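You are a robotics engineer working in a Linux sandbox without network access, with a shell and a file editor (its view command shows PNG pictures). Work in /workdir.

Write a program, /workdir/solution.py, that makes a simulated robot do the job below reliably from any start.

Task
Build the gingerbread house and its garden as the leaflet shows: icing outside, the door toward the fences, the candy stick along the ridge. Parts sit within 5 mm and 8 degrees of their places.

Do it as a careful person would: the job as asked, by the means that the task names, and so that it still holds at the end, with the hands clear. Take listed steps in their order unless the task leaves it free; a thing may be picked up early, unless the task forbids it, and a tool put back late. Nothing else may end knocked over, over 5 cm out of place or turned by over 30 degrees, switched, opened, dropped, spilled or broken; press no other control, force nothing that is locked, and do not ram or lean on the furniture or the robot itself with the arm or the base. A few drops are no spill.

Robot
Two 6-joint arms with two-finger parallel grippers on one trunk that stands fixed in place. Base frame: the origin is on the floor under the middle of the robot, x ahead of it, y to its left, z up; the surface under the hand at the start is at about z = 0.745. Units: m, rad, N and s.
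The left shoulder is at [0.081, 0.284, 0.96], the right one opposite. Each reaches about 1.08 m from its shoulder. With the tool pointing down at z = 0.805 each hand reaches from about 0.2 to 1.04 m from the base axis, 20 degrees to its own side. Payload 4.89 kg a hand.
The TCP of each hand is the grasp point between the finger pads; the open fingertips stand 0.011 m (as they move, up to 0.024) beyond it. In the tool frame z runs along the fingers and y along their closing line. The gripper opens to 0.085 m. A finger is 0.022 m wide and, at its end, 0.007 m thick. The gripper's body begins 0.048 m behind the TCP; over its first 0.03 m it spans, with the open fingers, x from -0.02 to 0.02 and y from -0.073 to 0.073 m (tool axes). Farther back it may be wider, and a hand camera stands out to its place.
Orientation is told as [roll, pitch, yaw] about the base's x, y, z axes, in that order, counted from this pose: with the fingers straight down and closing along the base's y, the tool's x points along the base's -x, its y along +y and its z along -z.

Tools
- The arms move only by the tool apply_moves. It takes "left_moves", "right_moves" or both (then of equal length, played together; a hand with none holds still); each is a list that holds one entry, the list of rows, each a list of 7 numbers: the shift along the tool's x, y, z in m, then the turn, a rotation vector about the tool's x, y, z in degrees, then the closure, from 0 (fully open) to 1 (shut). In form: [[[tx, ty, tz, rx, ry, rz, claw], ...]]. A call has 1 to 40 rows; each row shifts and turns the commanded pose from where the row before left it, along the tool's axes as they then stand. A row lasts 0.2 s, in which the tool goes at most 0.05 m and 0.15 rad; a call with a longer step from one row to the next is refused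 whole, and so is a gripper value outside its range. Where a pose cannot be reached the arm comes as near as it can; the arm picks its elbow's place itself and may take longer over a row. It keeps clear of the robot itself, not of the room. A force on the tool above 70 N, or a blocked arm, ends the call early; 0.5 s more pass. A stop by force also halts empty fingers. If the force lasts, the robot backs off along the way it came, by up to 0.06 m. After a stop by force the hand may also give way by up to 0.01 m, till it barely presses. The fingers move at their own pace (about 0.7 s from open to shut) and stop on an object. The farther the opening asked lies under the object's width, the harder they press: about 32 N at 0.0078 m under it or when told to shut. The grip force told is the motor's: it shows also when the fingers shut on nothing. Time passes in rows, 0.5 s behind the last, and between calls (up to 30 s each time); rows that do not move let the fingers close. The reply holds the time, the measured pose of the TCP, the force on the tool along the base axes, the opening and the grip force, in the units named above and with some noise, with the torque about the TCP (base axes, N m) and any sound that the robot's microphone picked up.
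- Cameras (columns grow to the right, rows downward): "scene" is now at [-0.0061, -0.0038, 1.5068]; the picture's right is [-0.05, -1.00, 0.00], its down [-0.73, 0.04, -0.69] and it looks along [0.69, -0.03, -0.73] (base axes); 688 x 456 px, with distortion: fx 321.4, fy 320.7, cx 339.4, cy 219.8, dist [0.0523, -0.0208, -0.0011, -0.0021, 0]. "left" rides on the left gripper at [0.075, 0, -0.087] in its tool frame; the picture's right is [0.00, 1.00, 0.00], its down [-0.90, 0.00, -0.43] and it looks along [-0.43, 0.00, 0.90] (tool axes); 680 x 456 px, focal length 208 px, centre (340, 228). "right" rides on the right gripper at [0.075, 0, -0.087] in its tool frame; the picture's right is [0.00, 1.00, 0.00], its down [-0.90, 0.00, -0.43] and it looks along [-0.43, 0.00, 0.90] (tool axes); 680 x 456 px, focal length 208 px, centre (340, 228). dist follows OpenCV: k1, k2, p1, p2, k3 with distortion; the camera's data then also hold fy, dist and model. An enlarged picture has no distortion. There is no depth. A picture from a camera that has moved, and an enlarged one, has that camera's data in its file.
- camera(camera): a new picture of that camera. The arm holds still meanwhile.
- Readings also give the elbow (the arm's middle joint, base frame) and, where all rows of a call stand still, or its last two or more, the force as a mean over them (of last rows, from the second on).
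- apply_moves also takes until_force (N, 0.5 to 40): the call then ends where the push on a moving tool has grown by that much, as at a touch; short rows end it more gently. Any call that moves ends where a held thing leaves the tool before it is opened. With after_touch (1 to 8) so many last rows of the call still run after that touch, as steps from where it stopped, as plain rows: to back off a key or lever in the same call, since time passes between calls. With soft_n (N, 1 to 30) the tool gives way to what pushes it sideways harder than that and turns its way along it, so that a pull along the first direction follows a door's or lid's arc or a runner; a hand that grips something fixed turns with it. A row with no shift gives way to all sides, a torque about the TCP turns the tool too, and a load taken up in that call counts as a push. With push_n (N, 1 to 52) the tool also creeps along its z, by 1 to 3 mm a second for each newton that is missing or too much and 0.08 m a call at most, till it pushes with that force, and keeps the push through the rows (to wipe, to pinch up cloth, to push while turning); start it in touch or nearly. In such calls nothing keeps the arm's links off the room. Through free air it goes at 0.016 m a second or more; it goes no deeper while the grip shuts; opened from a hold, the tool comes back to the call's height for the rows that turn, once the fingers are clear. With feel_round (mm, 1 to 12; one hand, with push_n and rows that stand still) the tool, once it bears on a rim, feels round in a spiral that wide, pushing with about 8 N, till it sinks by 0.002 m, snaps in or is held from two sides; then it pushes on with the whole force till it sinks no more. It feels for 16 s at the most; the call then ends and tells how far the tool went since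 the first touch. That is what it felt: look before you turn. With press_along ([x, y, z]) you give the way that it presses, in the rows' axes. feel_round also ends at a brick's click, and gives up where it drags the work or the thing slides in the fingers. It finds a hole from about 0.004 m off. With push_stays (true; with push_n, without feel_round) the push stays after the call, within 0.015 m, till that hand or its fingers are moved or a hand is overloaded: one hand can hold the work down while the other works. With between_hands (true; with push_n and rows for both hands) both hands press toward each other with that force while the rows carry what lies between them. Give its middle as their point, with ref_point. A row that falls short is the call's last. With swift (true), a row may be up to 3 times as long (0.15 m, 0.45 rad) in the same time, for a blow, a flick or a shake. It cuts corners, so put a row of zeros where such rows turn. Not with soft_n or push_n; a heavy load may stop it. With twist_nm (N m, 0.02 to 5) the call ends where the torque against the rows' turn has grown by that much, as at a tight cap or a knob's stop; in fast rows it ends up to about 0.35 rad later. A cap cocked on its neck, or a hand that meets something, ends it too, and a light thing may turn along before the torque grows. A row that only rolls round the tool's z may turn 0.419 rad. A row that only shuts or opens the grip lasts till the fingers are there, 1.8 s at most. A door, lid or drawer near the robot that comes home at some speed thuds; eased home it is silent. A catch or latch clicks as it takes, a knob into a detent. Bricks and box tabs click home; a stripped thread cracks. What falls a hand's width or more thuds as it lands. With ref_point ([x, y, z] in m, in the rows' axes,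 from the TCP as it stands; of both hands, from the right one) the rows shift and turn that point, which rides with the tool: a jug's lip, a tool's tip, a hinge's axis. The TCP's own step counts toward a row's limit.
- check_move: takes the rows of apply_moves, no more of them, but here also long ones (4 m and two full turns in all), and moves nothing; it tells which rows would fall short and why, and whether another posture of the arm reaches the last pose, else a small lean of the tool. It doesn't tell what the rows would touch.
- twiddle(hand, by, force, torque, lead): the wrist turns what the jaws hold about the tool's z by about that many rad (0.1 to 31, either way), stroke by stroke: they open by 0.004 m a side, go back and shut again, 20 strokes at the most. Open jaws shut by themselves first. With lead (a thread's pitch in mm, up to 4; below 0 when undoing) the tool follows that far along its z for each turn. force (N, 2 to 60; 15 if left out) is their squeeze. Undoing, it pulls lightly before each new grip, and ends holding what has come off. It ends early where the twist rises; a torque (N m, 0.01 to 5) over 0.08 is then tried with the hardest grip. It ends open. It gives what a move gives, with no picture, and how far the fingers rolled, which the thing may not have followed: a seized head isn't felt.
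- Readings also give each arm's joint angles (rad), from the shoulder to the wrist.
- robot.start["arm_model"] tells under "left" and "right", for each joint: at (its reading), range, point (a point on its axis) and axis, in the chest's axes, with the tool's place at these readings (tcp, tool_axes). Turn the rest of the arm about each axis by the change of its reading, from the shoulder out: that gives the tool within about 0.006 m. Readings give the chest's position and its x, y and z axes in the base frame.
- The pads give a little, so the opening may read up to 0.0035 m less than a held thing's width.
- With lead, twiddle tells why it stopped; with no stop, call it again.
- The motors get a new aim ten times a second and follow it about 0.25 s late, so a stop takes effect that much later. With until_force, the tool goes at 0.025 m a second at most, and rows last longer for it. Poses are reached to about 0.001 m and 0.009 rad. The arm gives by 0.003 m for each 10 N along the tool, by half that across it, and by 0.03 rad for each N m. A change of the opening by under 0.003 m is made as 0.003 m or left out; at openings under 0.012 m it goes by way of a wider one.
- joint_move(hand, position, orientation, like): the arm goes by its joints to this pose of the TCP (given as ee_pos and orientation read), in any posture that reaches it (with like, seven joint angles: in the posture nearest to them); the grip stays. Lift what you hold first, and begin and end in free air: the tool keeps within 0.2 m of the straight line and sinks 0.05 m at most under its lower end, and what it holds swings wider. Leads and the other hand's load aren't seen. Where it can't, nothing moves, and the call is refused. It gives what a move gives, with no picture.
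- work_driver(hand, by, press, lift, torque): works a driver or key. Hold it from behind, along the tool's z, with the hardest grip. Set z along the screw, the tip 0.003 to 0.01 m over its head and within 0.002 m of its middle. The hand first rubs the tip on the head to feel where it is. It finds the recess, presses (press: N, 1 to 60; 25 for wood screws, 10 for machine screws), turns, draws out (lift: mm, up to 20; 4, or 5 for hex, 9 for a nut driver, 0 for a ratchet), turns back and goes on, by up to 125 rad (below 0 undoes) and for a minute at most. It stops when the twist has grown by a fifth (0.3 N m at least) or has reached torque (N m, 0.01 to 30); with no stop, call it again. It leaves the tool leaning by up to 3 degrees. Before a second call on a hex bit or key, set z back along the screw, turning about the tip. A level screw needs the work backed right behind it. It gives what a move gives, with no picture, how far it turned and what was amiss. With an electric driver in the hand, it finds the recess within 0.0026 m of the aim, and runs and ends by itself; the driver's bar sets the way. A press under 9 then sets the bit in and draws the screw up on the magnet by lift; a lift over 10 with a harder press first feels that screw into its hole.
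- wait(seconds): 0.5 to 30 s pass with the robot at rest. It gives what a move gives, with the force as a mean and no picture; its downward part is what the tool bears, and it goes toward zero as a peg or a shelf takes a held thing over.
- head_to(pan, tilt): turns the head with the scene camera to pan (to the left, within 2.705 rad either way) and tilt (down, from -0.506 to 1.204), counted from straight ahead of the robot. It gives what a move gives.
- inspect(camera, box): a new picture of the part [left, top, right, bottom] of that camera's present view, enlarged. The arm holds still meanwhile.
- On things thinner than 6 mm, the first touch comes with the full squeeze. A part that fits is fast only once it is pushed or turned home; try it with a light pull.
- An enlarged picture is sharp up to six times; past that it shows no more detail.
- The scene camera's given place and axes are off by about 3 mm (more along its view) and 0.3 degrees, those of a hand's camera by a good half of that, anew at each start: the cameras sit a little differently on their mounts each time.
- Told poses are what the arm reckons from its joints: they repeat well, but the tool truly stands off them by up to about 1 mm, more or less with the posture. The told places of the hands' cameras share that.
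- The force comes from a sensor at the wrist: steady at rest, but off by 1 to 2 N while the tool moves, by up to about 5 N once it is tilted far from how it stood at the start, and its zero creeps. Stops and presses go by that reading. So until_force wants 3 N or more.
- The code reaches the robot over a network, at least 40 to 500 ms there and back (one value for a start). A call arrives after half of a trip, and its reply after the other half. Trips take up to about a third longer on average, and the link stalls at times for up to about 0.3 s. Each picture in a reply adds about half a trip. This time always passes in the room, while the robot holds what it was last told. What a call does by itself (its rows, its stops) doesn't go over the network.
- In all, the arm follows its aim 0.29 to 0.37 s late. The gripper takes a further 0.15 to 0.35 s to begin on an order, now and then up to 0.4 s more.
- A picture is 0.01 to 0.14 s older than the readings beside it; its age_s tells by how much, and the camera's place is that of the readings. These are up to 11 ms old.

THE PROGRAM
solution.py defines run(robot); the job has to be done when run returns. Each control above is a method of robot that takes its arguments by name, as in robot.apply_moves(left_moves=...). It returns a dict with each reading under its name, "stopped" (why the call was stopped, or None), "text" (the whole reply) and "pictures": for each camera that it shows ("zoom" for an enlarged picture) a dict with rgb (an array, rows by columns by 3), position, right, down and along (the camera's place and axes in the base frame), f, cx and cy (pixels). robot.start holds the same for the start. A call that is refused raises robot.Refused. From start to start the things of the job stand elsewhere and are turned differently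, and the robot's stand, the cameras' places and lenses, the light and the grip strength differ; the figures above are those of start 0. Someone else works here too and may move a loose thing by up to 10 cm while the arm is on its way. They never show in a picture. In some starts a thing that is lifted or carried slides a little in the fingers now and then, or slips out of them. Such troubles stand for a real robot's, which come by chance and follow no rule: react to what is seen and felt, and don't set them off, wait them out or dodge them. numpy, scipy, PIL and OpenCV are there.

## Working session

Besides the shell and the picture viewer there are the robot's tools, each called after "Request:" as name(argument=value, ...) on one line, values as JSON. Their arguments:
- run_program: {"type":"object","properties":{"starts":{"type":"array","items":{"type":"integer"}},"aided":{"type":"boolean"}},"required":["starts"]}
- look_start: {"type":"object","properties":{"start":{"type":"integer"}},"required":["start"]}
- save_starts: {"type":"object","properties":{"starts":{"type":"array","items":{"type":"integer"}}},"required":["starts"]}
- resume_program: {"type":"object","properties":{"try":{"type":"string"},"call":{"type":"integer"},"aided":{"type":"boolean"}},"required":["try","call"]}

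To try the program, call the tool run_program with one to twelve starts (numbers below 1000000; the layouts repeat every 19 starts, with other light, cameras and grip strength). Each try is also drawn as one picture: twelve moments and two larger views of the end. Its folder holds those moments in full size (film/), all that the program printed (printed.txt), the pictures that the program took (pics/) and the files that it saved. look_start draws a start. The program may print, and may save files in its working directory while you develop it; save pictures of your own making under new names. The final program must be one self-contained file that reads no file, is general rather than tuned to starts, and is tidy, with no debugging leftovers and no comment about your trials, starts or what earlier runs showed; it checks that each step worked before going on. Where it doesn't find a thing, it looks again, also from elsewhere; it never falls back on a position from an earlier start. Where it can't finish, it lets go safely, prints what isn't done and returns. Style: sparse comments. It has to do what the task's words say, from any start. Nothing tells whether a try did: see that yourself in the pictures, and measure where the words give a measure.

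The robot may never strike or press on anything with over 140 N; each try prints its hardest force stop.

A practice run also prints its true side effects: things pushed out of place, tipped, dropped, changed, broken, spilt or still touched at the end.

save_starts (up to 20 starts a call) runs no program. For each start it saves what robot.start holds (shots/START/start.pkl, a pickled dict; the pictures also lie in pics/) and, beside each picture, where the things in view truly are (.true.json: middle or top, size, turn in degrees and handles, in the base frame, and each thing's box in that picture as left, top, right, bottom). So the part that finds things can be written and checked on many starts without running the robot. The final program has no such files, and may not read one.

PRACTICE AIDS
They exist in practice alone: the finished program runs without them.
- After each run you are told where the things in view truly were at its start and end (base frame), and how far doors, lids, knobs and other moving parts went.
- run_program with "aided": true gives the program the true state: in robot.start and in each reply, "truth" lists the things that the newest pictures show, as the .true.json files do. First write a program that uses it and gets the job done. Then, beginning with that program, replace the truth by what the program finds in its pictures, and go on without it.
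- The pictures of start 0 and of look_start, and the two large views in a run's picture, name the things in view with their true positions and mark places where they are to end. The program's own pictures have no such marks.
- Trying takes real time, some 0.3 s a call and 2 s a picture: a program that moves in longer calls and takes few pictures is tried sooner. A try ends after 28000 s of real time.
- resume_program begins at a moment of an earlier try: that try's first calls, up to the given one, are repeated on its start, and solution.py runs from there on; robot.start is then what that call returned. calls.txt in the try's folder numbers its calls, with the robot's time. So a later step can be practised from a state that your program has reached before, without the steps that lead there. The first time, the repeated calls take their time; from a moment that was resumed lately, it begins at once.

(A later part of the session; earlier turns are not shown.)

```bash
cd /workdir; cat dev/src/e_world.py
```

```text
# ---------------------------------------------------------------- what stands where

CELL = 4 * MM
GRID = np.stack(np.meshgrid(np.arange(0.3, 1.15, CELL), np.arange(-0.8, 0.7, CELL)), -1)
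COUNTS = {kind: sum(kind == other for other, _ in SLOTS["base"]) for kind, _ in SLOTS["base"]}
HEAD_OVER_HEELS = at(0, 0, 55) @ turn(Y, np.pi)

# The colours that give loose parts away; for each, the least width of a blob and its least and most area in mm.
GIVEAWAYS = [("roof", "green"), ("lollipop", "red"), ("candy", "pink")] + [(kind, "brown") for kind in (*OUTLINES, "roof")]
BLOBS = {"red": (2.5, 90, 700), "green": (2.5, 70, 600), "pink": (1, 40, 700), "brown": (4, 200, 12000)}


def plan_view(views, z):
    points = np.dstack([GRID, np.full(GRID.shape[:2], z)])
    rgb = np.zeros(points.shape, np.float32)
    for view in views:
        uv = view.project(points)
        rgb[view.shows(uv)] = view.colours(uv)[view.shows(uv)]
    return rgb


def matches(layer, patches, yaws, count):
    """The best places of a pattern of rectangles (x0, x1, y0, y1, weight) in a plan view."""
    half = int(max(np.hypot(max(-x0, x1), max(-y0, y1)) for x0, x1, y0, y1, _ in patches) * MM / CELL)
    padded = np.pad(layer.astype(np.float32), half)
    cells = np.stack(np.meshgrid(*[np.arange(-half, half + 1) * CELL / MM] * 2), -1)
    scores = []
    for yaw in yaws:
        x, y = np.moveaxis(cells @ turn(Z, yaw * DEG)[:2, :2], -1, 0)
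        pattern = np.zeros(x.shape, np.float32)
        for x0, x1, y0, y1, weight in patches:
            pattern[(x > x0) & (x < x1) & (y > y0) & (y < y1)] = weight
        scores.append(cv2.matchTemplate(padded, pattern / pattern[pattern > 0].sum(), cv2.TM_CCORR))
    best, which, found = np.max(scores, 0), np.argmax(scores, 0), []
    for _ in range(count):
        k = np.unravel_index(best.argmax(), best.shape)
        found.append(shift(*GRID[k], FLOOR) @ turn(Z, yaws[which[k]] * DEG))
        best[np.linalg.norm(GRID - GRID[k], axis=2) < 0.2] = -np.inf
    return found


def around(centre, radius, low, high):
    return np.array([(centre[0] + x, centre[1] + y, z) for x in (-radius, radius) for y in (-radius, radius)
                     for z in (low, high)])


def level(T):
    return shift(*T[:2, 3], FLOOR) @ turn(Z, yaw_of(T))


def likenesses(kind, pose):
    """The poses in which a part looks the same as at this one."""
    yaws = {"lollipop": range(0, 360, 15), "gable": (0,), "side": (0,)}.get(kind, (0, 180))
    return [pose @ at(0, 0, 0, yaw) for yaw in yaws]


class Part(Body):
    """Its board is the one that it stands in; its goal is the leaflet's place that it fills."""

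    def __init__(self, kind, pose, board=None):
        super().__init__(SHAPES[kind], pose)
        self.kind, self.board, self.goal = kind, board, None
        self.mark, self.match, self.studied, self.plain = None, 0.0, False, kind in ("gable", "side")

    def expect(self, mm, deg):
        """Sets the error of the pose about the part's middle; round parts have none about their axis."""
        self.error = slack(mm, deg) * {"lollipop": (1, 1, 1, 1, 1, 0), "candy": (1, 1, 1, 1, 0, 1)}.get(self.kind, 1)
        self.pivot = shift(0, 0, HEAD_AT) if self.kind == "lollipop" else shift(self.shape.middle)
        return self

    def expect_slot(self):
        if self.kind in ("roof", "candy"):
            return self.expect((0.7, 3, 0.7), 0.8)
        self.expect((0.5, 0.35, 0.2), (1.2, 0.3, 0.5) if self.kind in OUTLINES else (2, 2, 1))
        self.pivot = np.eye(4)
        return self

    def fit(self, views, blockers):
        locate(views, self, blockers)
        self.match = colour_match(views, self, blockers)
        return self.score + self.match

    def refit(self, views, blockers, errors):
        """Fits within ever wider errors; a wider one has to do clearly better."""
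        start, best = self.pose, None
        for error in errors:
            trial = copy(self)
            trial.pose, trial.error = start, error
            trial.fit(views, blockers)
            note('     try', fmt(inv(start) @ trial.pose), round(trial.score, 2), round(trial.match, 2), trial.count)  # DEV
            if best is None or trial.score + trial.match / 3 > best.score + best.match / 3 + 0.04:
                best = trial
        vars(self).update(vars(best))
        return self.seen

    @property
    def seen(self):
        return bool(self.score > 0.72 and self.count > 40 or self.score > 0.45 and self.score + self.match > 1.05)

    def sits_at(self, pose):
        if self.kind in ("lollipop", "candy"):
            axis = 2 if self.kind == "lollipop" else 1
            angle = np.arccos(min(abs(pose[:3, axis] @ self.pose[:3, axis]), 1))
        else:
            angle = min(gap(self.pose, T)[1] for T in likenesses(self.kind, pose))
        return np.linalg.norm(carry(pose, self.shape.middle) - self.middle) < 3.3 * MM and angle < 6 * DEG

    def read_icing(self, views, blockers):
        """Turns a wall's pose to have its icing upright on the -y face, and tells the door from the window."""
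        width, height = {"gable": (26, 80), "side": (34, 50)}[self.kind]
        x, z = np.mgrid[-width:width, 14:height].reshape(2, -1)
        faces = {}
        for y in (-4, 4):
            points = carry(self.pose, np.c_[x, np.full(len(x), y), z] * MM)
            shown = [(view, view.sees(points, [self, *blockers])) for view in views
                     if y * unit(view.pose[:3, 3] - self.middle) @ self.pose[:3, 1] > 1]
            if sum(seen.sum() for _, seen in shown) > 0.35 * len(x):
                rgb = np.vstack([view.colours(view.project(points))[seen] for view, seen in shown])
                icing = rgb[:, 2] > 1.6 * np.median(rgb[:, 2]) + 8
                faces[y] = icing.mean(), rgb, np.concatenate([z[seen] for _, seen in shown])[icing]
                note('icing', self.kind, y, len(rgb), round(faces[y][0], 3), has_colour(rgb, "red").sum(), has_colour(rgb, "green").sum(), icing.any() and round(faces[y][2].mean(), 1))  # DEV
        if not faces:
            return
        y = max(faces, key=lambda y: faces[y][0])
        share, rgb, heights = faces[y]
        if (y > 0) == (share > 0.04):
            self.pose = self.pose @ at(0, 0, 0, 180)
        if self.kind == "side":
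            self.mark, self.plain = "windows", share < 0.04
            if not self.plain and heights.mean() < 27.5:
                self.pose = self.pose @ HEAD_OVER_HEELS
        elif share > 0.04:
            red, green = (has_colour(rgb, colour).sum() for colour in ("red", "green"))
            self.mark = "door" if red > green + 3 else "window" if green > red + 3 else None
            self.plain = not self.mark


class World:
    def __init__(self):
        self.boards, self.leaflet, self.parts, self.last_seen = {}, None, [], {}

    def others(self, part=None):
        return [body for body in (*self.parts, *self.boards.values()) if body is not part]

    def missing(self, kind):
        return COUNTS[kind] - sum(part.kind == kind for part in self.parts)

    def forget(self, part):
        self.parts.remove(part)
        self.last_seen[part.kind] = part.pose

    def strays(self):
        """The parts that are on the base but not in their places."""
        base = self.boards["base"]
        return [part for part in self.parts
                if not part.goal and (abs(carry(inv(base.pose), part.middle)) < base.shape.half + Z).all()]

    def open_goals(self):
        """What is left of the first step that is not done."""
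        left = ([goal for goal in step if all(part.goal is not goal for part in self.parts)] for step in STEPS)
        return next((goals for goals in left if goals), [])

    def move_board(self, board, before):
        for part in self.parts:
            if part.board is board:
                part.pose = board.pose @ inv(before) @ part.pose

    def track(self, views, board, mm, watching=()):
        """Refits a board near its known place, and sets the watching views by it; tells whether it is there."""
        before, blockers = board.pose, self.others(board)
        trial = Body(board.shape, level(before), slack((mm, mm, 0.5), (0.1, 0.1, mm * 0.3)))
        locate(views, trial, blockers)
        for view in watching:
            seen = locate([view], Body(board.shape, trial.pose, slack((1.5, 1.5, 0.7), (0.05, 0.05, 0.2))), blockers)
            view.pose = trial.pose @ inv(seen.pose) @ view.pose
        refine([*views, *watching], [trial], blockers, widths=(1.6, 1.0, 0.8))
        note('  board', fmt(inv(before) @ trial.pose), round(trial.score, 2), trial.count, *[fmt(inv(v.told @ v.camera.pose) @ v.pose)[[0, 1, 3, 4]] for v in watching])  # DEV
        if trial.score > 0.68:
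            board.pose = trial.pose
            self.move_board(board, before)
        return trial.score > 0.68

    def find_boards(self, views, names):
        rgb = plan_view(views, FLOOR + 0.004)
        bright = rgb[..., 1] > 0.75 * np.percentile(rgb[..., 1], 98.5)
        white, blue = has_colour(rgb, "white"), has_colour(rgb, "blue") & ~bright
        for name in names:
            if name == "base":
                pattern = [(-145, 145, -120, 120, -1.5), (-127, 127, -102, 102, 1)]
                places = matches(white & bright, pattern, np.arange(0, 180, 3), 2)
            else:
                pattern = [(-145, 145, -150, 150, -1.5), (-127, 127, -132, 132, 1)]
                places = matches(blue, pattern + [(*rail, -1) for rail in RAILS[name]], np.arange(0, 360, 3), 3)
            fits = [Body(SHAPES[name], T @ at(0, 0, 0, yaw), slack((6, 6, 3 * (not self.parts)), (0, 0, 1.5)))
                    for T in places for yaw in (0, 180)]
            board = self.boards.get(name)
            standing = [(part.shape, inv(board.pose) @ part.pose) for part in self.parts if board and part.board is board]
            if not self.parts and name != "base":
                standing = [(SHAPES[kind], place) for kind, place in SLOTS[name] if kind in OUTLINES]
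            for fit in fits:
                locate(views[1:], fit, [Body(shape, fit.pose @ place) for shape, place in standing])
            best = max(fits, key=lambda fit: fit.score * min(fit.count / 200, 1))
            note('board', name, fmt(best.pose), np.array([f.score for f in fits]))  # DEV
            if best.score < 0.55:
                raise Trouble(f"the {name} was not found")
            board = self.boards.setdefault(name, best)
            before, board.pose = board.pose, best.pose
            self.move_board(board, before)
        place, = matches(white, [(-240, 240, -25, 50, -1), (-215, 215, 0, 50, 1)], np.arange(-135, -44, 3), 1)
        self.leaflet = locate(views[:1], Body(SHAPES["leaflet"], place, slack((10, 8, 0), (0, 0, 2))))
        note('leaflet', fmt(self.leaflet.pose), self.leaflet.score)  # DEV

    def spots(self, views, colour):
        """Blobs of a colour that no known part accounts for, the largest first."""
        (thinnest, least, most), found = BLOBS[colour], []
        for view in views:
            scale = view.pixels_per_mm(view.at_height(view.centre, TABLE))
            mask = (has_colour(view.rgb, colour) & ~view.covered_by([*self.parts, self.leaflet])).astype(np.uint8)
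            mask = cv2.morphologyEx(mask, cv2.MORPH_OPEN, disc(thinnest * scale))
            count, labels = cv2.connectedComponents(cv2.dilate(mask, disc((22 if colour == "pink" else 10) * scale)))
            for label in range(1, count):
                pixels = np.argwhere((labels == label) & (mask > 0))[:, ::-1]
                area, point = len(pixels) / scale ** 2, view.at_height(pixels.mean(0), FLOOR + 0.01)
                point = view.at_height(pixels.mean(0), self.ground(point[None])[0] + (0.016 if colour == "green" else 0.01))
                if least < area < most and 0.44 < point[0] < 1.05 and abs(point[1]) < 0.7:
                    found.append((area, view, point))
        return [(view, point) for _, view, point in sorted(found, key=lambda spot: -spot[0])]

    def ground(self, points):
        """The height of the table, or of a board on it, under each point."""
        height = np.full(points.shape[:-1], TABLE)
        for board in self.boards.values():
            local = carry(inv(board.pose), points)
            for place, half in board.shape.boxes if (abs(local[..., :2]) < 0.14).all(-1).any() else ():
                over = (abs(local[..., 0] - place[0, 3]) < half[0]) & (abs(local[..., 1] - place[1, 3]) < half[1])
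                height[over] = np.maximum(height[over], FLOOR + place[2, 3] + half[2])
        return height

    def guesses(self, kind, colour, views, point, known):
        """Poses that a loose part may have whose blob is at a point."""
        if colour == "brown":
            poses, error = silhouette_poses(views, SHAPES[kind], point, known, self.ground), (1.5, 3)
        else:
            lying, error = {
                "lollipop": (turn(Y, 94 * DEG) @ shift(0, 0, -HEAD_AT), (2.5, 7)),
                "roof": (at(0, 0, -16), ((2, 2, 1.5), (2, 2, 4))),
                "candy": (np.eye(4), ((3, 14, 4), (4, 0, 5)))}[kind]
            pitches = (0, -30, -60, 25) if kind == "lollipop" and len(views) > 1 else (0,)
            yaws = range(0, 360, 20) if kind == "lollipop" else range(0, 180, 10)
            poses = [shift(point) @ turn(Z, yaw * DEG) @ turn(Y, pitch * DEG) @ lying for yaw in yaws for pitch in pitches]
        return [Part(kind, pose).expect(*error) for pose in poses]

    def rethink(self, part, views):
        """Fits a part afresh that has been fitted poorly."""
        colour = {"lollipop": "red", "candy": "pink"}.get(part.kind, "brown")
        known, blockers = [other for other in self.parts if other is not part], self.others(part)
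        guesses = self.guesses(part.kind, colour, views, (part.pose @ part.pivot)[:3, 3], known)
        best = max(guesses, key=lambda guess: guess.fit(views, blockers))
        best.refit(views, blockers, [best.expect(*error).error for error in ((1, 1.5), (3.5, 6))])
        note('  rethink', part.kind, round(part.score, 2), round(part.match, 2), '->', round(best.score, 2), round(best.match, 2), fmt(inv(part.pose) @ best.pose))  # DEV
        if best.score + best.match > part.score + part.match + 0.05:
            part.pose, part.score, part.match, part.count = best.pose, best.score, best.match, best.count
            part.plain = part.kind in ("gable", "side")

    def forget_gone(self, views, held):
        for part in [part for part in self.parts if part not in held]:
            trial = Part(part.kind, part.pose).expect(1, 1)
            trial.fit(views, self.others(part))
            note('still', part.kind, round(trial.score, 2), round(trial.match, 2), trial.count)  # DEV
            if trial.count > 25 and (trial.score + trial.match < 0.6 if part.goal else not trial.seen):
                self.forget(part)

    def find_parts(self, views):
        """Adds the parts that the views show and that are not known yet: in slots, then loose ones."""
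        for name in ("rack", "tray", "base"):
            board = self.boards[name]
            guesses = [Part(kind, board.pose @ place, board).expect_slot() for kind, place in SLOTS[name]
                       if all(gap(part.pose, board.pose @ place)[0] > 0.01 for part in self.parts)]
            for part in sorted(guesses, key=lambda part: part.middle[0]):
                if self.missing(part.kind) > 0:
                    part.fit(views, self.others())
                    note('slot', name, part.kind, round(part.score, 2), round(part.match, 2), part.count)  # DEV
                    self.parts += [part] * part.seen
        for kind, colour in GIVEAWAYS:
            tried = []
            for view, point in self.spots(views, colour) if self.missing(kind) > 0 else ():
                if (self.missing(kind) > 0 and len(tried) < (5 if colour == "brown" else 12)
                        and not (colour == "brown" and any(np.linalg.norm(point - other) < 0.02 for other in tried))
                        and not hidden(view.pose[:3, 3], point[None], self.parts)[0]):
                    tried.append(point)
                    used = views if colour == "brown" else [view]
                    guesses = self.guesses(kind, colour, used, point, self.parts)
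                    best = max(guesses, key=lambda part: part.fit(used, self.others()))
                    best.expect(1.5, 3).fit(views, self.others())
                    note('loose', kind, colour, point / MM, best.middle / MM, best.pose[:3, 2], round(best.score, 2), round(best.match, 2), best.count)  # DEV
                    self.parts += [best] * (best.seen and (colour != "brown" or best.score > 0.58))
        self.sort_out(views)

    def sort_out(self, views):
        """Reads the walls' icing, and notes which of the leaflet's places are filled."""
        for part in self.parts:
            if part.plain:
                part.read_icing(views, self.others(part))
            if part.plain and part.kind == "side":
                before = self.last_seen.get("side", part.pose)
                part.pose = max(part.pose, part.pose @ HEAD_OVER_HEELS, key=lambda T: T[2, 2] + T[:3, 0] @ before[:3, 0] / 2)
        for part in self.parts:
            if part.kind == "gable" and part.plain:
                taken = [other.mark for other in self.parts if other.kind == "gable" and not other.plain]
                part.mark = {"door": "window", "window": "door"}[taken[0]] if taken else None
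            part.goal = next((goal for step in STEPS for goal in step if goal[:2] == (part.kind, part.mark)
                              and part.sits_at(self.boards["base"].pose @ goal[2])), None)
```

```bash
cd /workdir; cat dev/src/f_plan.py
```

```text
# ---------------------------------------------------------------- grasps and ways

FLIPS = (0, 180)


class Grasp:
    """A pinch at a contact in the part's frame (z up, y the closing line); the pads end a depth under it.

    The sizes are the part's width, then the openings to come with, to hold with and to let go with.
    With a force, the hold is tightened till it has that force. Only a firm grasp serves for building.
    """

    def __init__(self, contact, sizes, tilt, flip, depth=None, cost=0.0, firm=True, force=None):
        self.width, self.approach, self.squeeze, self.release = np.array(sizes) * MM
        self.contact, self.cost, self.firm, self.force = contact[:3, 3], cost, firm, force
        aside, beyond = 0.0, 10.0
        if depth is not None:
            lean = abs(tilt) * DEG
            aside = (11 - depth / np.sqrt(2)) * min(abs(tilt) / 45, 1)
            beyond = (depth - (11 - aside) * np.sin(lean)) / np.cos(lean)
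        tip = at(-np.sign(tilt) * aside, 0, fingertip(self.width) / MM - beyond)
        self.tool = contact @ turn(Y, tilt * DEG) @ tip @ DOWN @ turn(Z, flip * DEG)


def face_grasps(kind):
    height = {"gable": 78, "side": 43, "tree": 56, "man": 55, "fence": 29}[kind]
    return [Grasp(at(x, 0, height), (7, 24, 6.1, release), tilt, flip, None, abs(x) / 10 + abs(tilt) / 15 + cost, force=1.7)
            for x in {"side": (0, -12, 12), "fence": (0, -10, 10)}.get(kind, (0,))
            for tilt in (0, -15, 15, -30, 30, -42, 42) for flip in FLIPS for release, cost in ((16, 0), (11, 1))]


def edge_grasps(kind):
    """Pinches across a plate that lies; leaning, they can also stand it up."""
    leaning, upright = (0, -30, 30, -45, 45, -55, 55), (0, -25, 25)
    pinches = {
        "side": [(0, z, 0, 78, leaning) for z in (15, 27.5, 40)] + [(x, 27.5, 90, 55, upright) for x in (0, -16, 16)],
        "fence": [(0, 17, 0, 60, leaning), (0, 27, 0, 60, leaning)] + [(x, 18.5, 90, 37, upright) for x in (0, -15, 15)],
        "tree": [(0, 37.5, 0, 41, leaning), (0, 55.5, 0, 28.6, leaning), (0, 17.5, 0, 51, upright)],
        "man": [(0, 41, 0, 46, leaning), (0, 57.5, 0, 21, (45, 55)), (0, 9, 0, 28, upright)],
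        "roof": [(0, z, 0, 73, leaning) for z in (0, -25, 25)],
        "gable": [(side * (out + 5.7) / np.sqrt(2), (out - 5.7) / np.sqrt(2), -45 * side, 7, (tilt,))
                  for side in (1, -1) for tilt, out in ((0, 84.8), (-30, 81.5), (35, 79.5), (45, 79.8), (55, 78.7))],
    }[kind]
    plate = at(0, 0, 3.5) @ turn(X, np.pi / 2) if kind == "roof" else np.eye(4)
    found = []
    for x, z, angle, width, tilts in pinches:
        for face in (1, -1):
            contact = plate @ at(x, 0, z) @ turn(Y, -angle * DEG) @ frame(np.c_[Z, face * X, face * Y])
            for room in {min(12, 85 - width), 7}:
                cost = np.hypot(x, z - 30 * (kind != "roof")) / 15 + (12 - room) / 5
                sizes = width, width + room, width - 0.9, width + room
                found += [Grasp(contact, sizes, tilt, flip, 2.4, cost, False, 10 if kind == "gable" else 4)
                          for tilt in tilts for flip in FLIPS]
    return found


def lollipop_grasps(pose):
    head = at(0, 0, 46)
    if pose[2, 2] > 0.85:
        return [Grasp(head @ at(0, 0, 0, yaw), (21, 34, 15, 30), tilt, flip, 8, tilt / 20)
                for yaw in range(0, 360, 30) for tilt in (0, 20, 40) for flip in FLIPS]
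    # On a lying lollipop, x runs along the stick toward its end.
    head = head @ turn(Z, np.arctan2(pose[2, 1], pose[2, 0])) @ turn(Y, np.pi / 2)
    firm = [Grasp(head, (21, approach, 15, 30), tilt, flip, depth, (34 - approach) / 6 + (8 - depth) / 2)
            for tilt in (-35, -45, -55) for flip in FLIPS for approach in (34, 28) for depth in (8, 6.5)]
    light = [Grasp(head @ turn(X, roll * DEG), (21, approach, 15, 28), tilt, flip, depth,
                   abs(roll) / 15 + (7 - depth) / 3 + (34 - approach) / 6, False)
             for roll, depth in ((0, 7), (0, 4.5), (9, 4), (-9, 4), (16, 2.5), (-16, 2.5))
             for tilt in ((0, -20, 20, 45) if depth > 4 else (0, -25, 25)) for flip in FLIPS for approach in (34, 27)]
    askew = [Grasp(head @ at(0, 0, 0, yaw), (24, 32, 18, 30), tilt, flip, 5, 3, False)
             for yaw in (-40, -20, 20, 40) for tilt in (0, -25, 25, -45, 45) for flip in FLIPS]
    stick = [Grasp(head @ at(x, 0) @ turn(X, roll * DEG), (5, 13, 2, 12), tilt, flip, 3.5, 3 + abs(roll) / 15, False)
             for x in (25, 33, 41) for roll in (0, 20, -20) for tilt in (0, -30, 30) for flip in FLIPS]
    ends = [Grasp(head @ at(17, y, 0, 90), (58, 65, 53, 64), tilt, flip, depth, 4 + abs(y) / 6 + (5 - depth) / 3, False)
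            for y, tilt in ((0, 0), (-6, 0), (6, 0), (0, -40), (0, 40)) for depth in (5, 2.5) for flip in FLIPS]
    return firm + light + askew + stick + ends


def grasps(part):
    if part.kind == "lollipop":
        return lollipop_grasps(part.pose)
    if part.kind == "candy":
        top = turn(Y, np.arctan2(part.pose[2, 0], part.pose[2, 2]))
        return [Grasp(top @ at(0, y, 0, 90), (12, 24, 9, 20), tilt, flip, 3 + abs(tilt) / 15, abs(y) / 5 + abs(tilt) / 10)
                for y in (0, -10, 10, -25, 25, -40, 40) for tilt in (0, -15, 15, -30, 30) for flip in FLIPS]
    if part.kind == "roof":
        return edge_grasps("roof") + [
            Grasp(at(0, 0, 14, yaw), (15.3, 28, 11, 23), tilt, flip, 5.3, abs(tilt) / 10 + cost)
            for yaw, tilts, cost in ((90, (0,), 0), (0, (0, -15, 15, -30, 30, -45, 45), 1))
            for tilt in tilts for flip in FLIPS]
    return face_grasps(part.kind) + edge_grasps(part.kind)


def squared(kind, hold, contact):
    """A part's pose in the tool once the pads have closed on it."""
    axis = hold[:3, 2 if kind in ("lollipop", "roof") else 1]
    flat = np.sign(axis[1]) * Y if abs(axis[1]) > 0.8 else unit(axis * (1, 0, 1)) if abs(axis[1]) < 0.45 else axis
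    point = carry(hold, contact)
    return shift(point * (1, 0, 1)) @ turn(swing(axis, flat)) @ shift(-point) @ hold


def rise_over(part, grasp):
    """How far back from its grasp the hand is clear of the part."""
    lowest = carry(part.pose @ grasp.tool, gripper_shape(grasp.approach).corners)[:, 2].min()
    return float(np.clip(part.corners[:, 2].max() + 0.012 - lowest, 0.02, 0.06))


def cells(points):
    return tuple(np.clip(((points[:, :2] - GRID[0, 0]) / CELL).astype(int)[:, ::-1], 0, np.array(GRID.shape[:2]) - 1).T)


class Room:
    """What the arms have to keep clear of while one part is handled."""

    def __init__(self, world, part=None):
        self.world, self.parts = world, [other for other in world.parts if other is not part]
        self.points = self.points_of(self.parts)
        self.boxes = [(board.pose @ place, half) for board in world.boards.values() for place, half in board.shape.boxes]
        self.leaflet = [(world.leaflet.pose @ place, half + 0.012) for place, half in world.leaflet.shape.boxes]
        self.top = self.points[:, 2].max(initial=FLOOR + 0.105)

    @staticmethod
    def points_of(parts):
        return np.vstack([np.zeros((0, 3))] + [carry(part.pose, part.shape.surface[0]) for part in parts])

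    @cached_property
    def skyline(self):
        """The height of the highest thing within 2 cm of each cell of the grid."""
        heights = np.full(GRID.shape[:2], FLOOR + BOARD_TOP)
        np.maximum.at(heights, cells(self.points), self.points[:, 2])
        return cv2.dilate(heights, disc(0.04 / CELL))

    def vacant(self, part, place):
        points = self.points_of([other for other in self.parts if not (place.final and other.goal)])
        return box_gap(points, [(place.pose @ shift(part.shape.middle), part.shape.half)]) > 1.5 * MM * (not place.final)

    def clearance(self, arm, T, opening, hold=None, load=None):
        """The gap between the hand at T and the things, up to 15 mm."""
        hand = gripper_shape(opening)
        boxes = hand.boxes + ([(hold @ shift(load.shape.middle), load.shape.half)] if load else [])
        corners = carry(T, hand.corners)
        if load:
            corners = np.vstack([corners, carry(T @ hold, load.shape.surface[0][::10])])
        low, high = corners.min(0) - 0.015, corners.max(0) + 0.015
        near = self.points[((self.points > low) & (self.points < high)).all(1)]
        balls = arm.balls(T)
        gaps = [0.015, box_gap(carry(inv(T), near), boxes), box_gap(corners, self.leaflet),
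                box_gap(balls[:, :3], self.leaflet) - 0.05, balls[:, 2].min() - 0.05 - TABLE - 0.015]
        if min(gaps) > 0 and balls[:, 2].min() < self.top + 0.065 and len(self.points):
            gaps.append(np.linalg.norm(self.points[::5, None] - balls[-16:, :3], axis=2).min() - 0.055)
        if min(gaps) > 0 and low[2] < FLOOR + 0.014:
            skin = carry(T, hand.surface[0])
            skin = np.vstack([skin, corners[:len(hand.corners)]])
            skin = skin[skin[:, 2] < FLOOR + 0.03]
            gaps += [box_gap(skin, self.boxes), skin[:, 2].min(initial=1) - TABLE]
        return min(gaps)

    def aloft(self, arm, q, opening, hold=None, load=None, low=False):
        """The posture, raised till the hand and its load are over everything, or if low, over what is under them."""
        hand = gripper_shape(opening)
        points = np.vstack([hand.corners, hand.surface[0][::30], carry(hold, load.shape.surface[0][::10])]
                           if load else [hand.corners])
        points = carry(arm.pose_of(q), points)
        lack = ((self.skyline[cells(points)] if low else self.top) + 0.022 - points[:, 2]).max()
        return arm.drawn_in(q + np.r_[0, 0, max(lack, 0), 0, 0, 0])

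    def free(self, arm, poses, *carried):
        return all(arm.spare(T) > -0.004 and self.clearance(arm, T, *carried) > 0.5 * MM for T in poses)

    def route(self, arm, start, end, opening, hold=None, load=None):
        """Rows from one pose to another: up, across and down; a load is kept low. None if there is no way."""
        def column(q, top):
            rises = np.linspace(0, top[2] - q[2], int((top[2] - q[2]) / 0.02) + 2)
            return [arm.drawn_in(q + np.r_[0, 0, rise, 0, 0, 0], 0) for rise in rises]

        a, b, carried = arm.posture(start), arm.posture(end), (opening, hold, load)
        for low, inward in ((True, 0), (False, 0), (False, 0.08), (False, 0.2))[not load:]:
            count = int(max(np.linalg.norm(b[:3] - a[:3]) / 0.025, np.linalg.norm(b[3:] - a[3:]) / 0.12)) + 2 if low else 7
            across = np.array([self.aloft(arm, a + (b - a) * t - np.r_[inward * np.sin(np.pi * t), [0] * 5], *carried, low)
                               for t in np.linspace(0, 1, count)])
            if low:
                heights = maximum_filter1d(across[:, 2], 3)
                across[:, 2] = np.minimum(np.maximum.accumulate(heights), np.maximum.accumulate(heights[::-1])[::-1])
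            across = [arm.drawn_in(q) for q in across]
            down = column(b, across[-1])[::-1]
            if not self.free(arm, arm.sweep(down)[::-1], *carried):
                return None
            if self.free(arm, arm.sweep(across), *carried):
                return arm.sweep(column(a, across[0]) + across + down) + [end]
        return None

    def reaches(self, arm, T, opening, distance):
        """Whether the empty hand can come to a pose from its home, and leave it."""
        out = backed(T, distance)
        return self.free(arm, line(out, T, 0.015), opening) and self.route(arm, arm.home, out, opening)


class Place:
    """A pose for a part on a board: in a slot of some depth, or laid down. It is final if the leaflet shows it."""

    def __init__(self, board, local, slot, final=False):
        self.board, self.local, self.final = board, local, final
        self.depth = BOARD_TOP - min(local[2, 3], 0) if slot else 0.0
        self.hover = self.depth + 0.006 if slot else 0.014

    @property
    def pose(self):
        return self.board.pose @ self.local


def final_places(world, part, goals):
    return [Place(world.boards["base"], T, kind not in ("roof", "candy"), True)
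            for kind, mark, place in goals if (kind, mark) == (part.kind, part.mark) for T in likenesses(kind, place)]


def rests(world, part, awkward):
    """Places where a part can wait to be taken anew; from the awkward ones it cannot go straight to the house."""
    kind, boards = part.kind, world.boards
    slots = [(boards[name], T @ at(0, 0, 0, yaw), OUTLINES[other][0][0]) for name in ("rack", "tray")
             for other, T in SLOTS[name] if other in OUTLINES for yaw in FLIPS]
    if kind == "lollipop" and not awkward:
        roll = np.arctan2(part.pose[2, 1], part.pose[2, 0])
        lying = [turn(Y, tilt * DEG) @ turn(Z, np.pi - roll) @ shift(0, 0, -HEAD_AT) for tilt in (96, 106)]
        spots = [("rack", x, y) for x in (-70, 0, 70) for y in (-62.5, 2.5, 67.5)]
        spots += [("tray", x, y) for x in (-60, 20) for y in (-20, 50)]
        return [Place(boards[name], at(x, y, 10.5, yaw) @ at(-4, 0) @ T, False)
                for name, x, y in spots for yaw in (55, 90, 125, 235, 270, 305) for T in lying]
    if kind == "candy" and not awkward:
        top = turn(Y, -np.arctan2(part.pose[2, 0], part.pose[2, 2]))
        return [Place(boards["tray"], at(103, 45, 14, yaw) @ top, False) for yaw in FLIPS]
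    if kind == "roof" and not awkward:
        return [Place(boards["tray"], at(x, y, 0, yaw + flip), False) for flip in FLIPS
                for x, y, yaw in ((-77, 45, 0), (28, 45, 0), (-30, -20, 90), (-30, 70, 90))]
    if kind == "roof":
        return [Place(board, T @ at(0, 3.5, 65) @ turn(X, np.pi / 2) @ at(0, 0, 0, flip), True)
                for board, T, half in slots if half > 37 for flip in FLIPS]
    if kind in OUTLINES and not awkward:
        return [Place(board, T, True) for board, T, half in slots if half >= OUTLINES[kind][0][0]]
    spots = [("base", x, y, 13.5) for x in (-60, 0, 60) for y in (-40, 35)]
    spots += [("tray", x, y, 3.5) for x in (-60, 15) for y in (-10, 60)]
    return [Place(boards[name], at(x, y, z, yaw) @ turn(X, face * np.pi / 2) @ shift(-part.shape.middle), False)
            for name, x, y, z in spots for yaw in range(0, 360, 45) for face in (1, -1) if kind in OUTLINES]


class Plan:
    def __init__(self, arm, part, grasp, place, cost):
        self.arm, self.part, self.grasp, self.place, self.cost = arm, part, grasp, place, cost


def cheapest(plans):
    return min(filter(None, plans), key=lambda plan: plan.cost, default=None)


def crowding(gap_size):
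    return np.inf if gap_size < 0.7 * MM else 3 * max(1 - gap_size / (5 * MM), 0) ** 2


class Planner:
    """Chooses arms, grasps and places. Its mishaps are poses of the tool at which a step has failed."""

    def __init__(self, world, arms, eye):
        self.world, self.arms, self.eye, self.mishaps = world, arms, eye, []

    def strain(self, arm, T, rise):
        """The cost of a pose for its lean and for want of reach; infinite where it cannot be taken."""
        lean = np.arccos(np.clip(-T[2, 2], -1, 1))
        spare = min(arm.spare(T), arm.spare(raised(T, rise))) if lean < 66 * DEG else -1
        if spare < 0:
            return np.inf
        failed = sum(np.less(gap(T, mishap), (0.07, 0.17)).all() for mishap in self.mishaps)
        return (lean / (35 * DEG)) ** 2 + 2 * max(1 - spare / 0.02, 0) + 5 * failed

    def blindness(self, room, plan):
        """The cost of a plan for hiding a lollipop's foot, over its hole, from the head and from the hand."""
        pose = raised(plan.place.pose, plan.place.hover)
        T, foot = pose @ plan.grasp.tool, carry(pose, np.array([[0, 0, -0.001]]))
        bodies = [*room.parts, Body(plan.part.shape, pose), Body(gripper_shape(0.02, False), T)]
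        return 1.5 * hidden(self.eye, foot, bodies, plan.arm.balls(T))[0] + 2.5 * hidden(carry(T, LENS), foot, bodies)[0]

    def takes(self, room, part, firm):
        """The arms and grasps with which a part can be taken, and their costs."""
        found = []
        for grasp in grasps(part):
            T = part.pose @ grasp.tool
            for arm in self.arms if grasp.firm or not firm else ():
                cost = grasp.cost + self.strain(arm, T, rise_over(part, grasp))
                if cost < np.inf:
                    found.append((arm, grasp, cost + crowding(room.clearance(arm, T, grasp.approach))))
        return [take for take in found if take[2] < np.inf]

    def move(self, room, part, takes, places):
        """The cheapest of the takes together with one of the places, with free routes."""
        plans = []
        drafts = [Plan(arm, part, grasp, place, cost + self.strain(arm, place.pose @ grasp.tool, place.hover))
                  for place in places if takes and room.vacant(part, place)
                  for arm, grasp, cost in takes if grasp.firm or not place.final]
        for plan in sorted(drafts, key=lambda plan: plan.cost):
            if plan.cost == np.inf or len(plans) >= 8 and plan.cost > sorted(p.cost for p in plans)[3]:
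                break
            plan.cost += crowding(room.clearance(plan.arm, plan.place.pose @ plan.grasp.tool, plan.grasp.release))
            if plan.cost < np.inf:
                if part.kind == "lollipop" and plan.place.depth:
                    plan.cost += self.blindness(room, plan)
                plans.append(plan)
        for plan in sorted(plans, key=lambda plan: plan.cost)[:12]:
            arm, grasp = plan.arm, plan.grasp
            pick, put = part.pose @ grasp.tool, plan.place.pose @ grasp.tool
            if (room.route(arm, pick, raised(put, plan.place.hover), grasp.width, inv(grasp.tool), part)
                    and room.reaches(arm, put, grasp.release, 0.03)
                    and (arm.load and grasp is arm.grasp or room.reaches(arm, pick, grasp.approach, 0.03))):
                return plan
        return None

    def way(self, room, part, places, moves, takes=None):
        """The first move of a cheap way to one of the places in so many moves."""
        takes = takes or self.takes(room, part, moves == 1 and all(place.final for place in places))
        if moves == 1 or not takes:
            return self.move(room, part, takes, places)
        ranked, plans, start = [], [], part.pose
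        some = sorted(takes, key=lambda take: take[2])[::len(takes) // 60 + 1]
        for rest in rests(self.world, part, moves == 3):
            ease = min(cost + self.strain(arm, rest.pose @ grasp.tool, rest.hover) for arm, grasp, cost in some)
            ranked.append((ease + 3 * gap(rest.pose, start)[0], rest))
        for ease, rest in sorted(ranked, key=lambda entry: entry[0]):
            first = ease < np.inf and len(plans) < 5 and self.move(room, part, takes, [rest])
            if first:
                part.pose = rest.pose
                second = self.way(room, part, places, moves - 1)
                part.pose = start
                if second:
                    first.cost += second.cost + 2
                    plans.append(first)
        return cheapest(plans)

    def onward(self, parts, goals):
        """The next move for one of the parts: toward its goal if that is open, else off the base."""
        best = None
        for moves in (1, 2, 3):
            for part in parts:
                held = [(arm, arm.grasp, 0.0) for arm in self.arms if arm.load is part]
                places = final_places(self.world, part, goals)
                if places or moves == 1:
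                    room = Room(self.world, part)
                    best = cheapest([best, self.way(room, part, places or rests(self.world, part, False), moves, held)])
            if best and best.cost < 10 * moves:
                break
        return best

    def clearing(self, part, goals):
        """A move that takes a neighbour out of the way of a part that cannot be moved."""
        world = self.world
        spots = [part.middle] + [place.pose[:3, 3] for place in final_places(world, part, goals)]
        near = {other: np.linalg.norm(spots - other.middle, axis=1).min() for other in world.parts
                if other is not part and not (other.goal and other.kind in ("gable", "side", "roof"))}
        for other in sorted(near, key=near.get)[:4]:
            world.parts.remove(other)
            helps = self.onward([part], goals)
            world.parts.append(other)
            far = [rest for rest in rests(world, other, False) if gap(rest.pose, part.pose)[0] > 0.12]
            plan = helps and self.way(Room(world, other), other, far, 1)
            if plan:
                return plan
        return None
```

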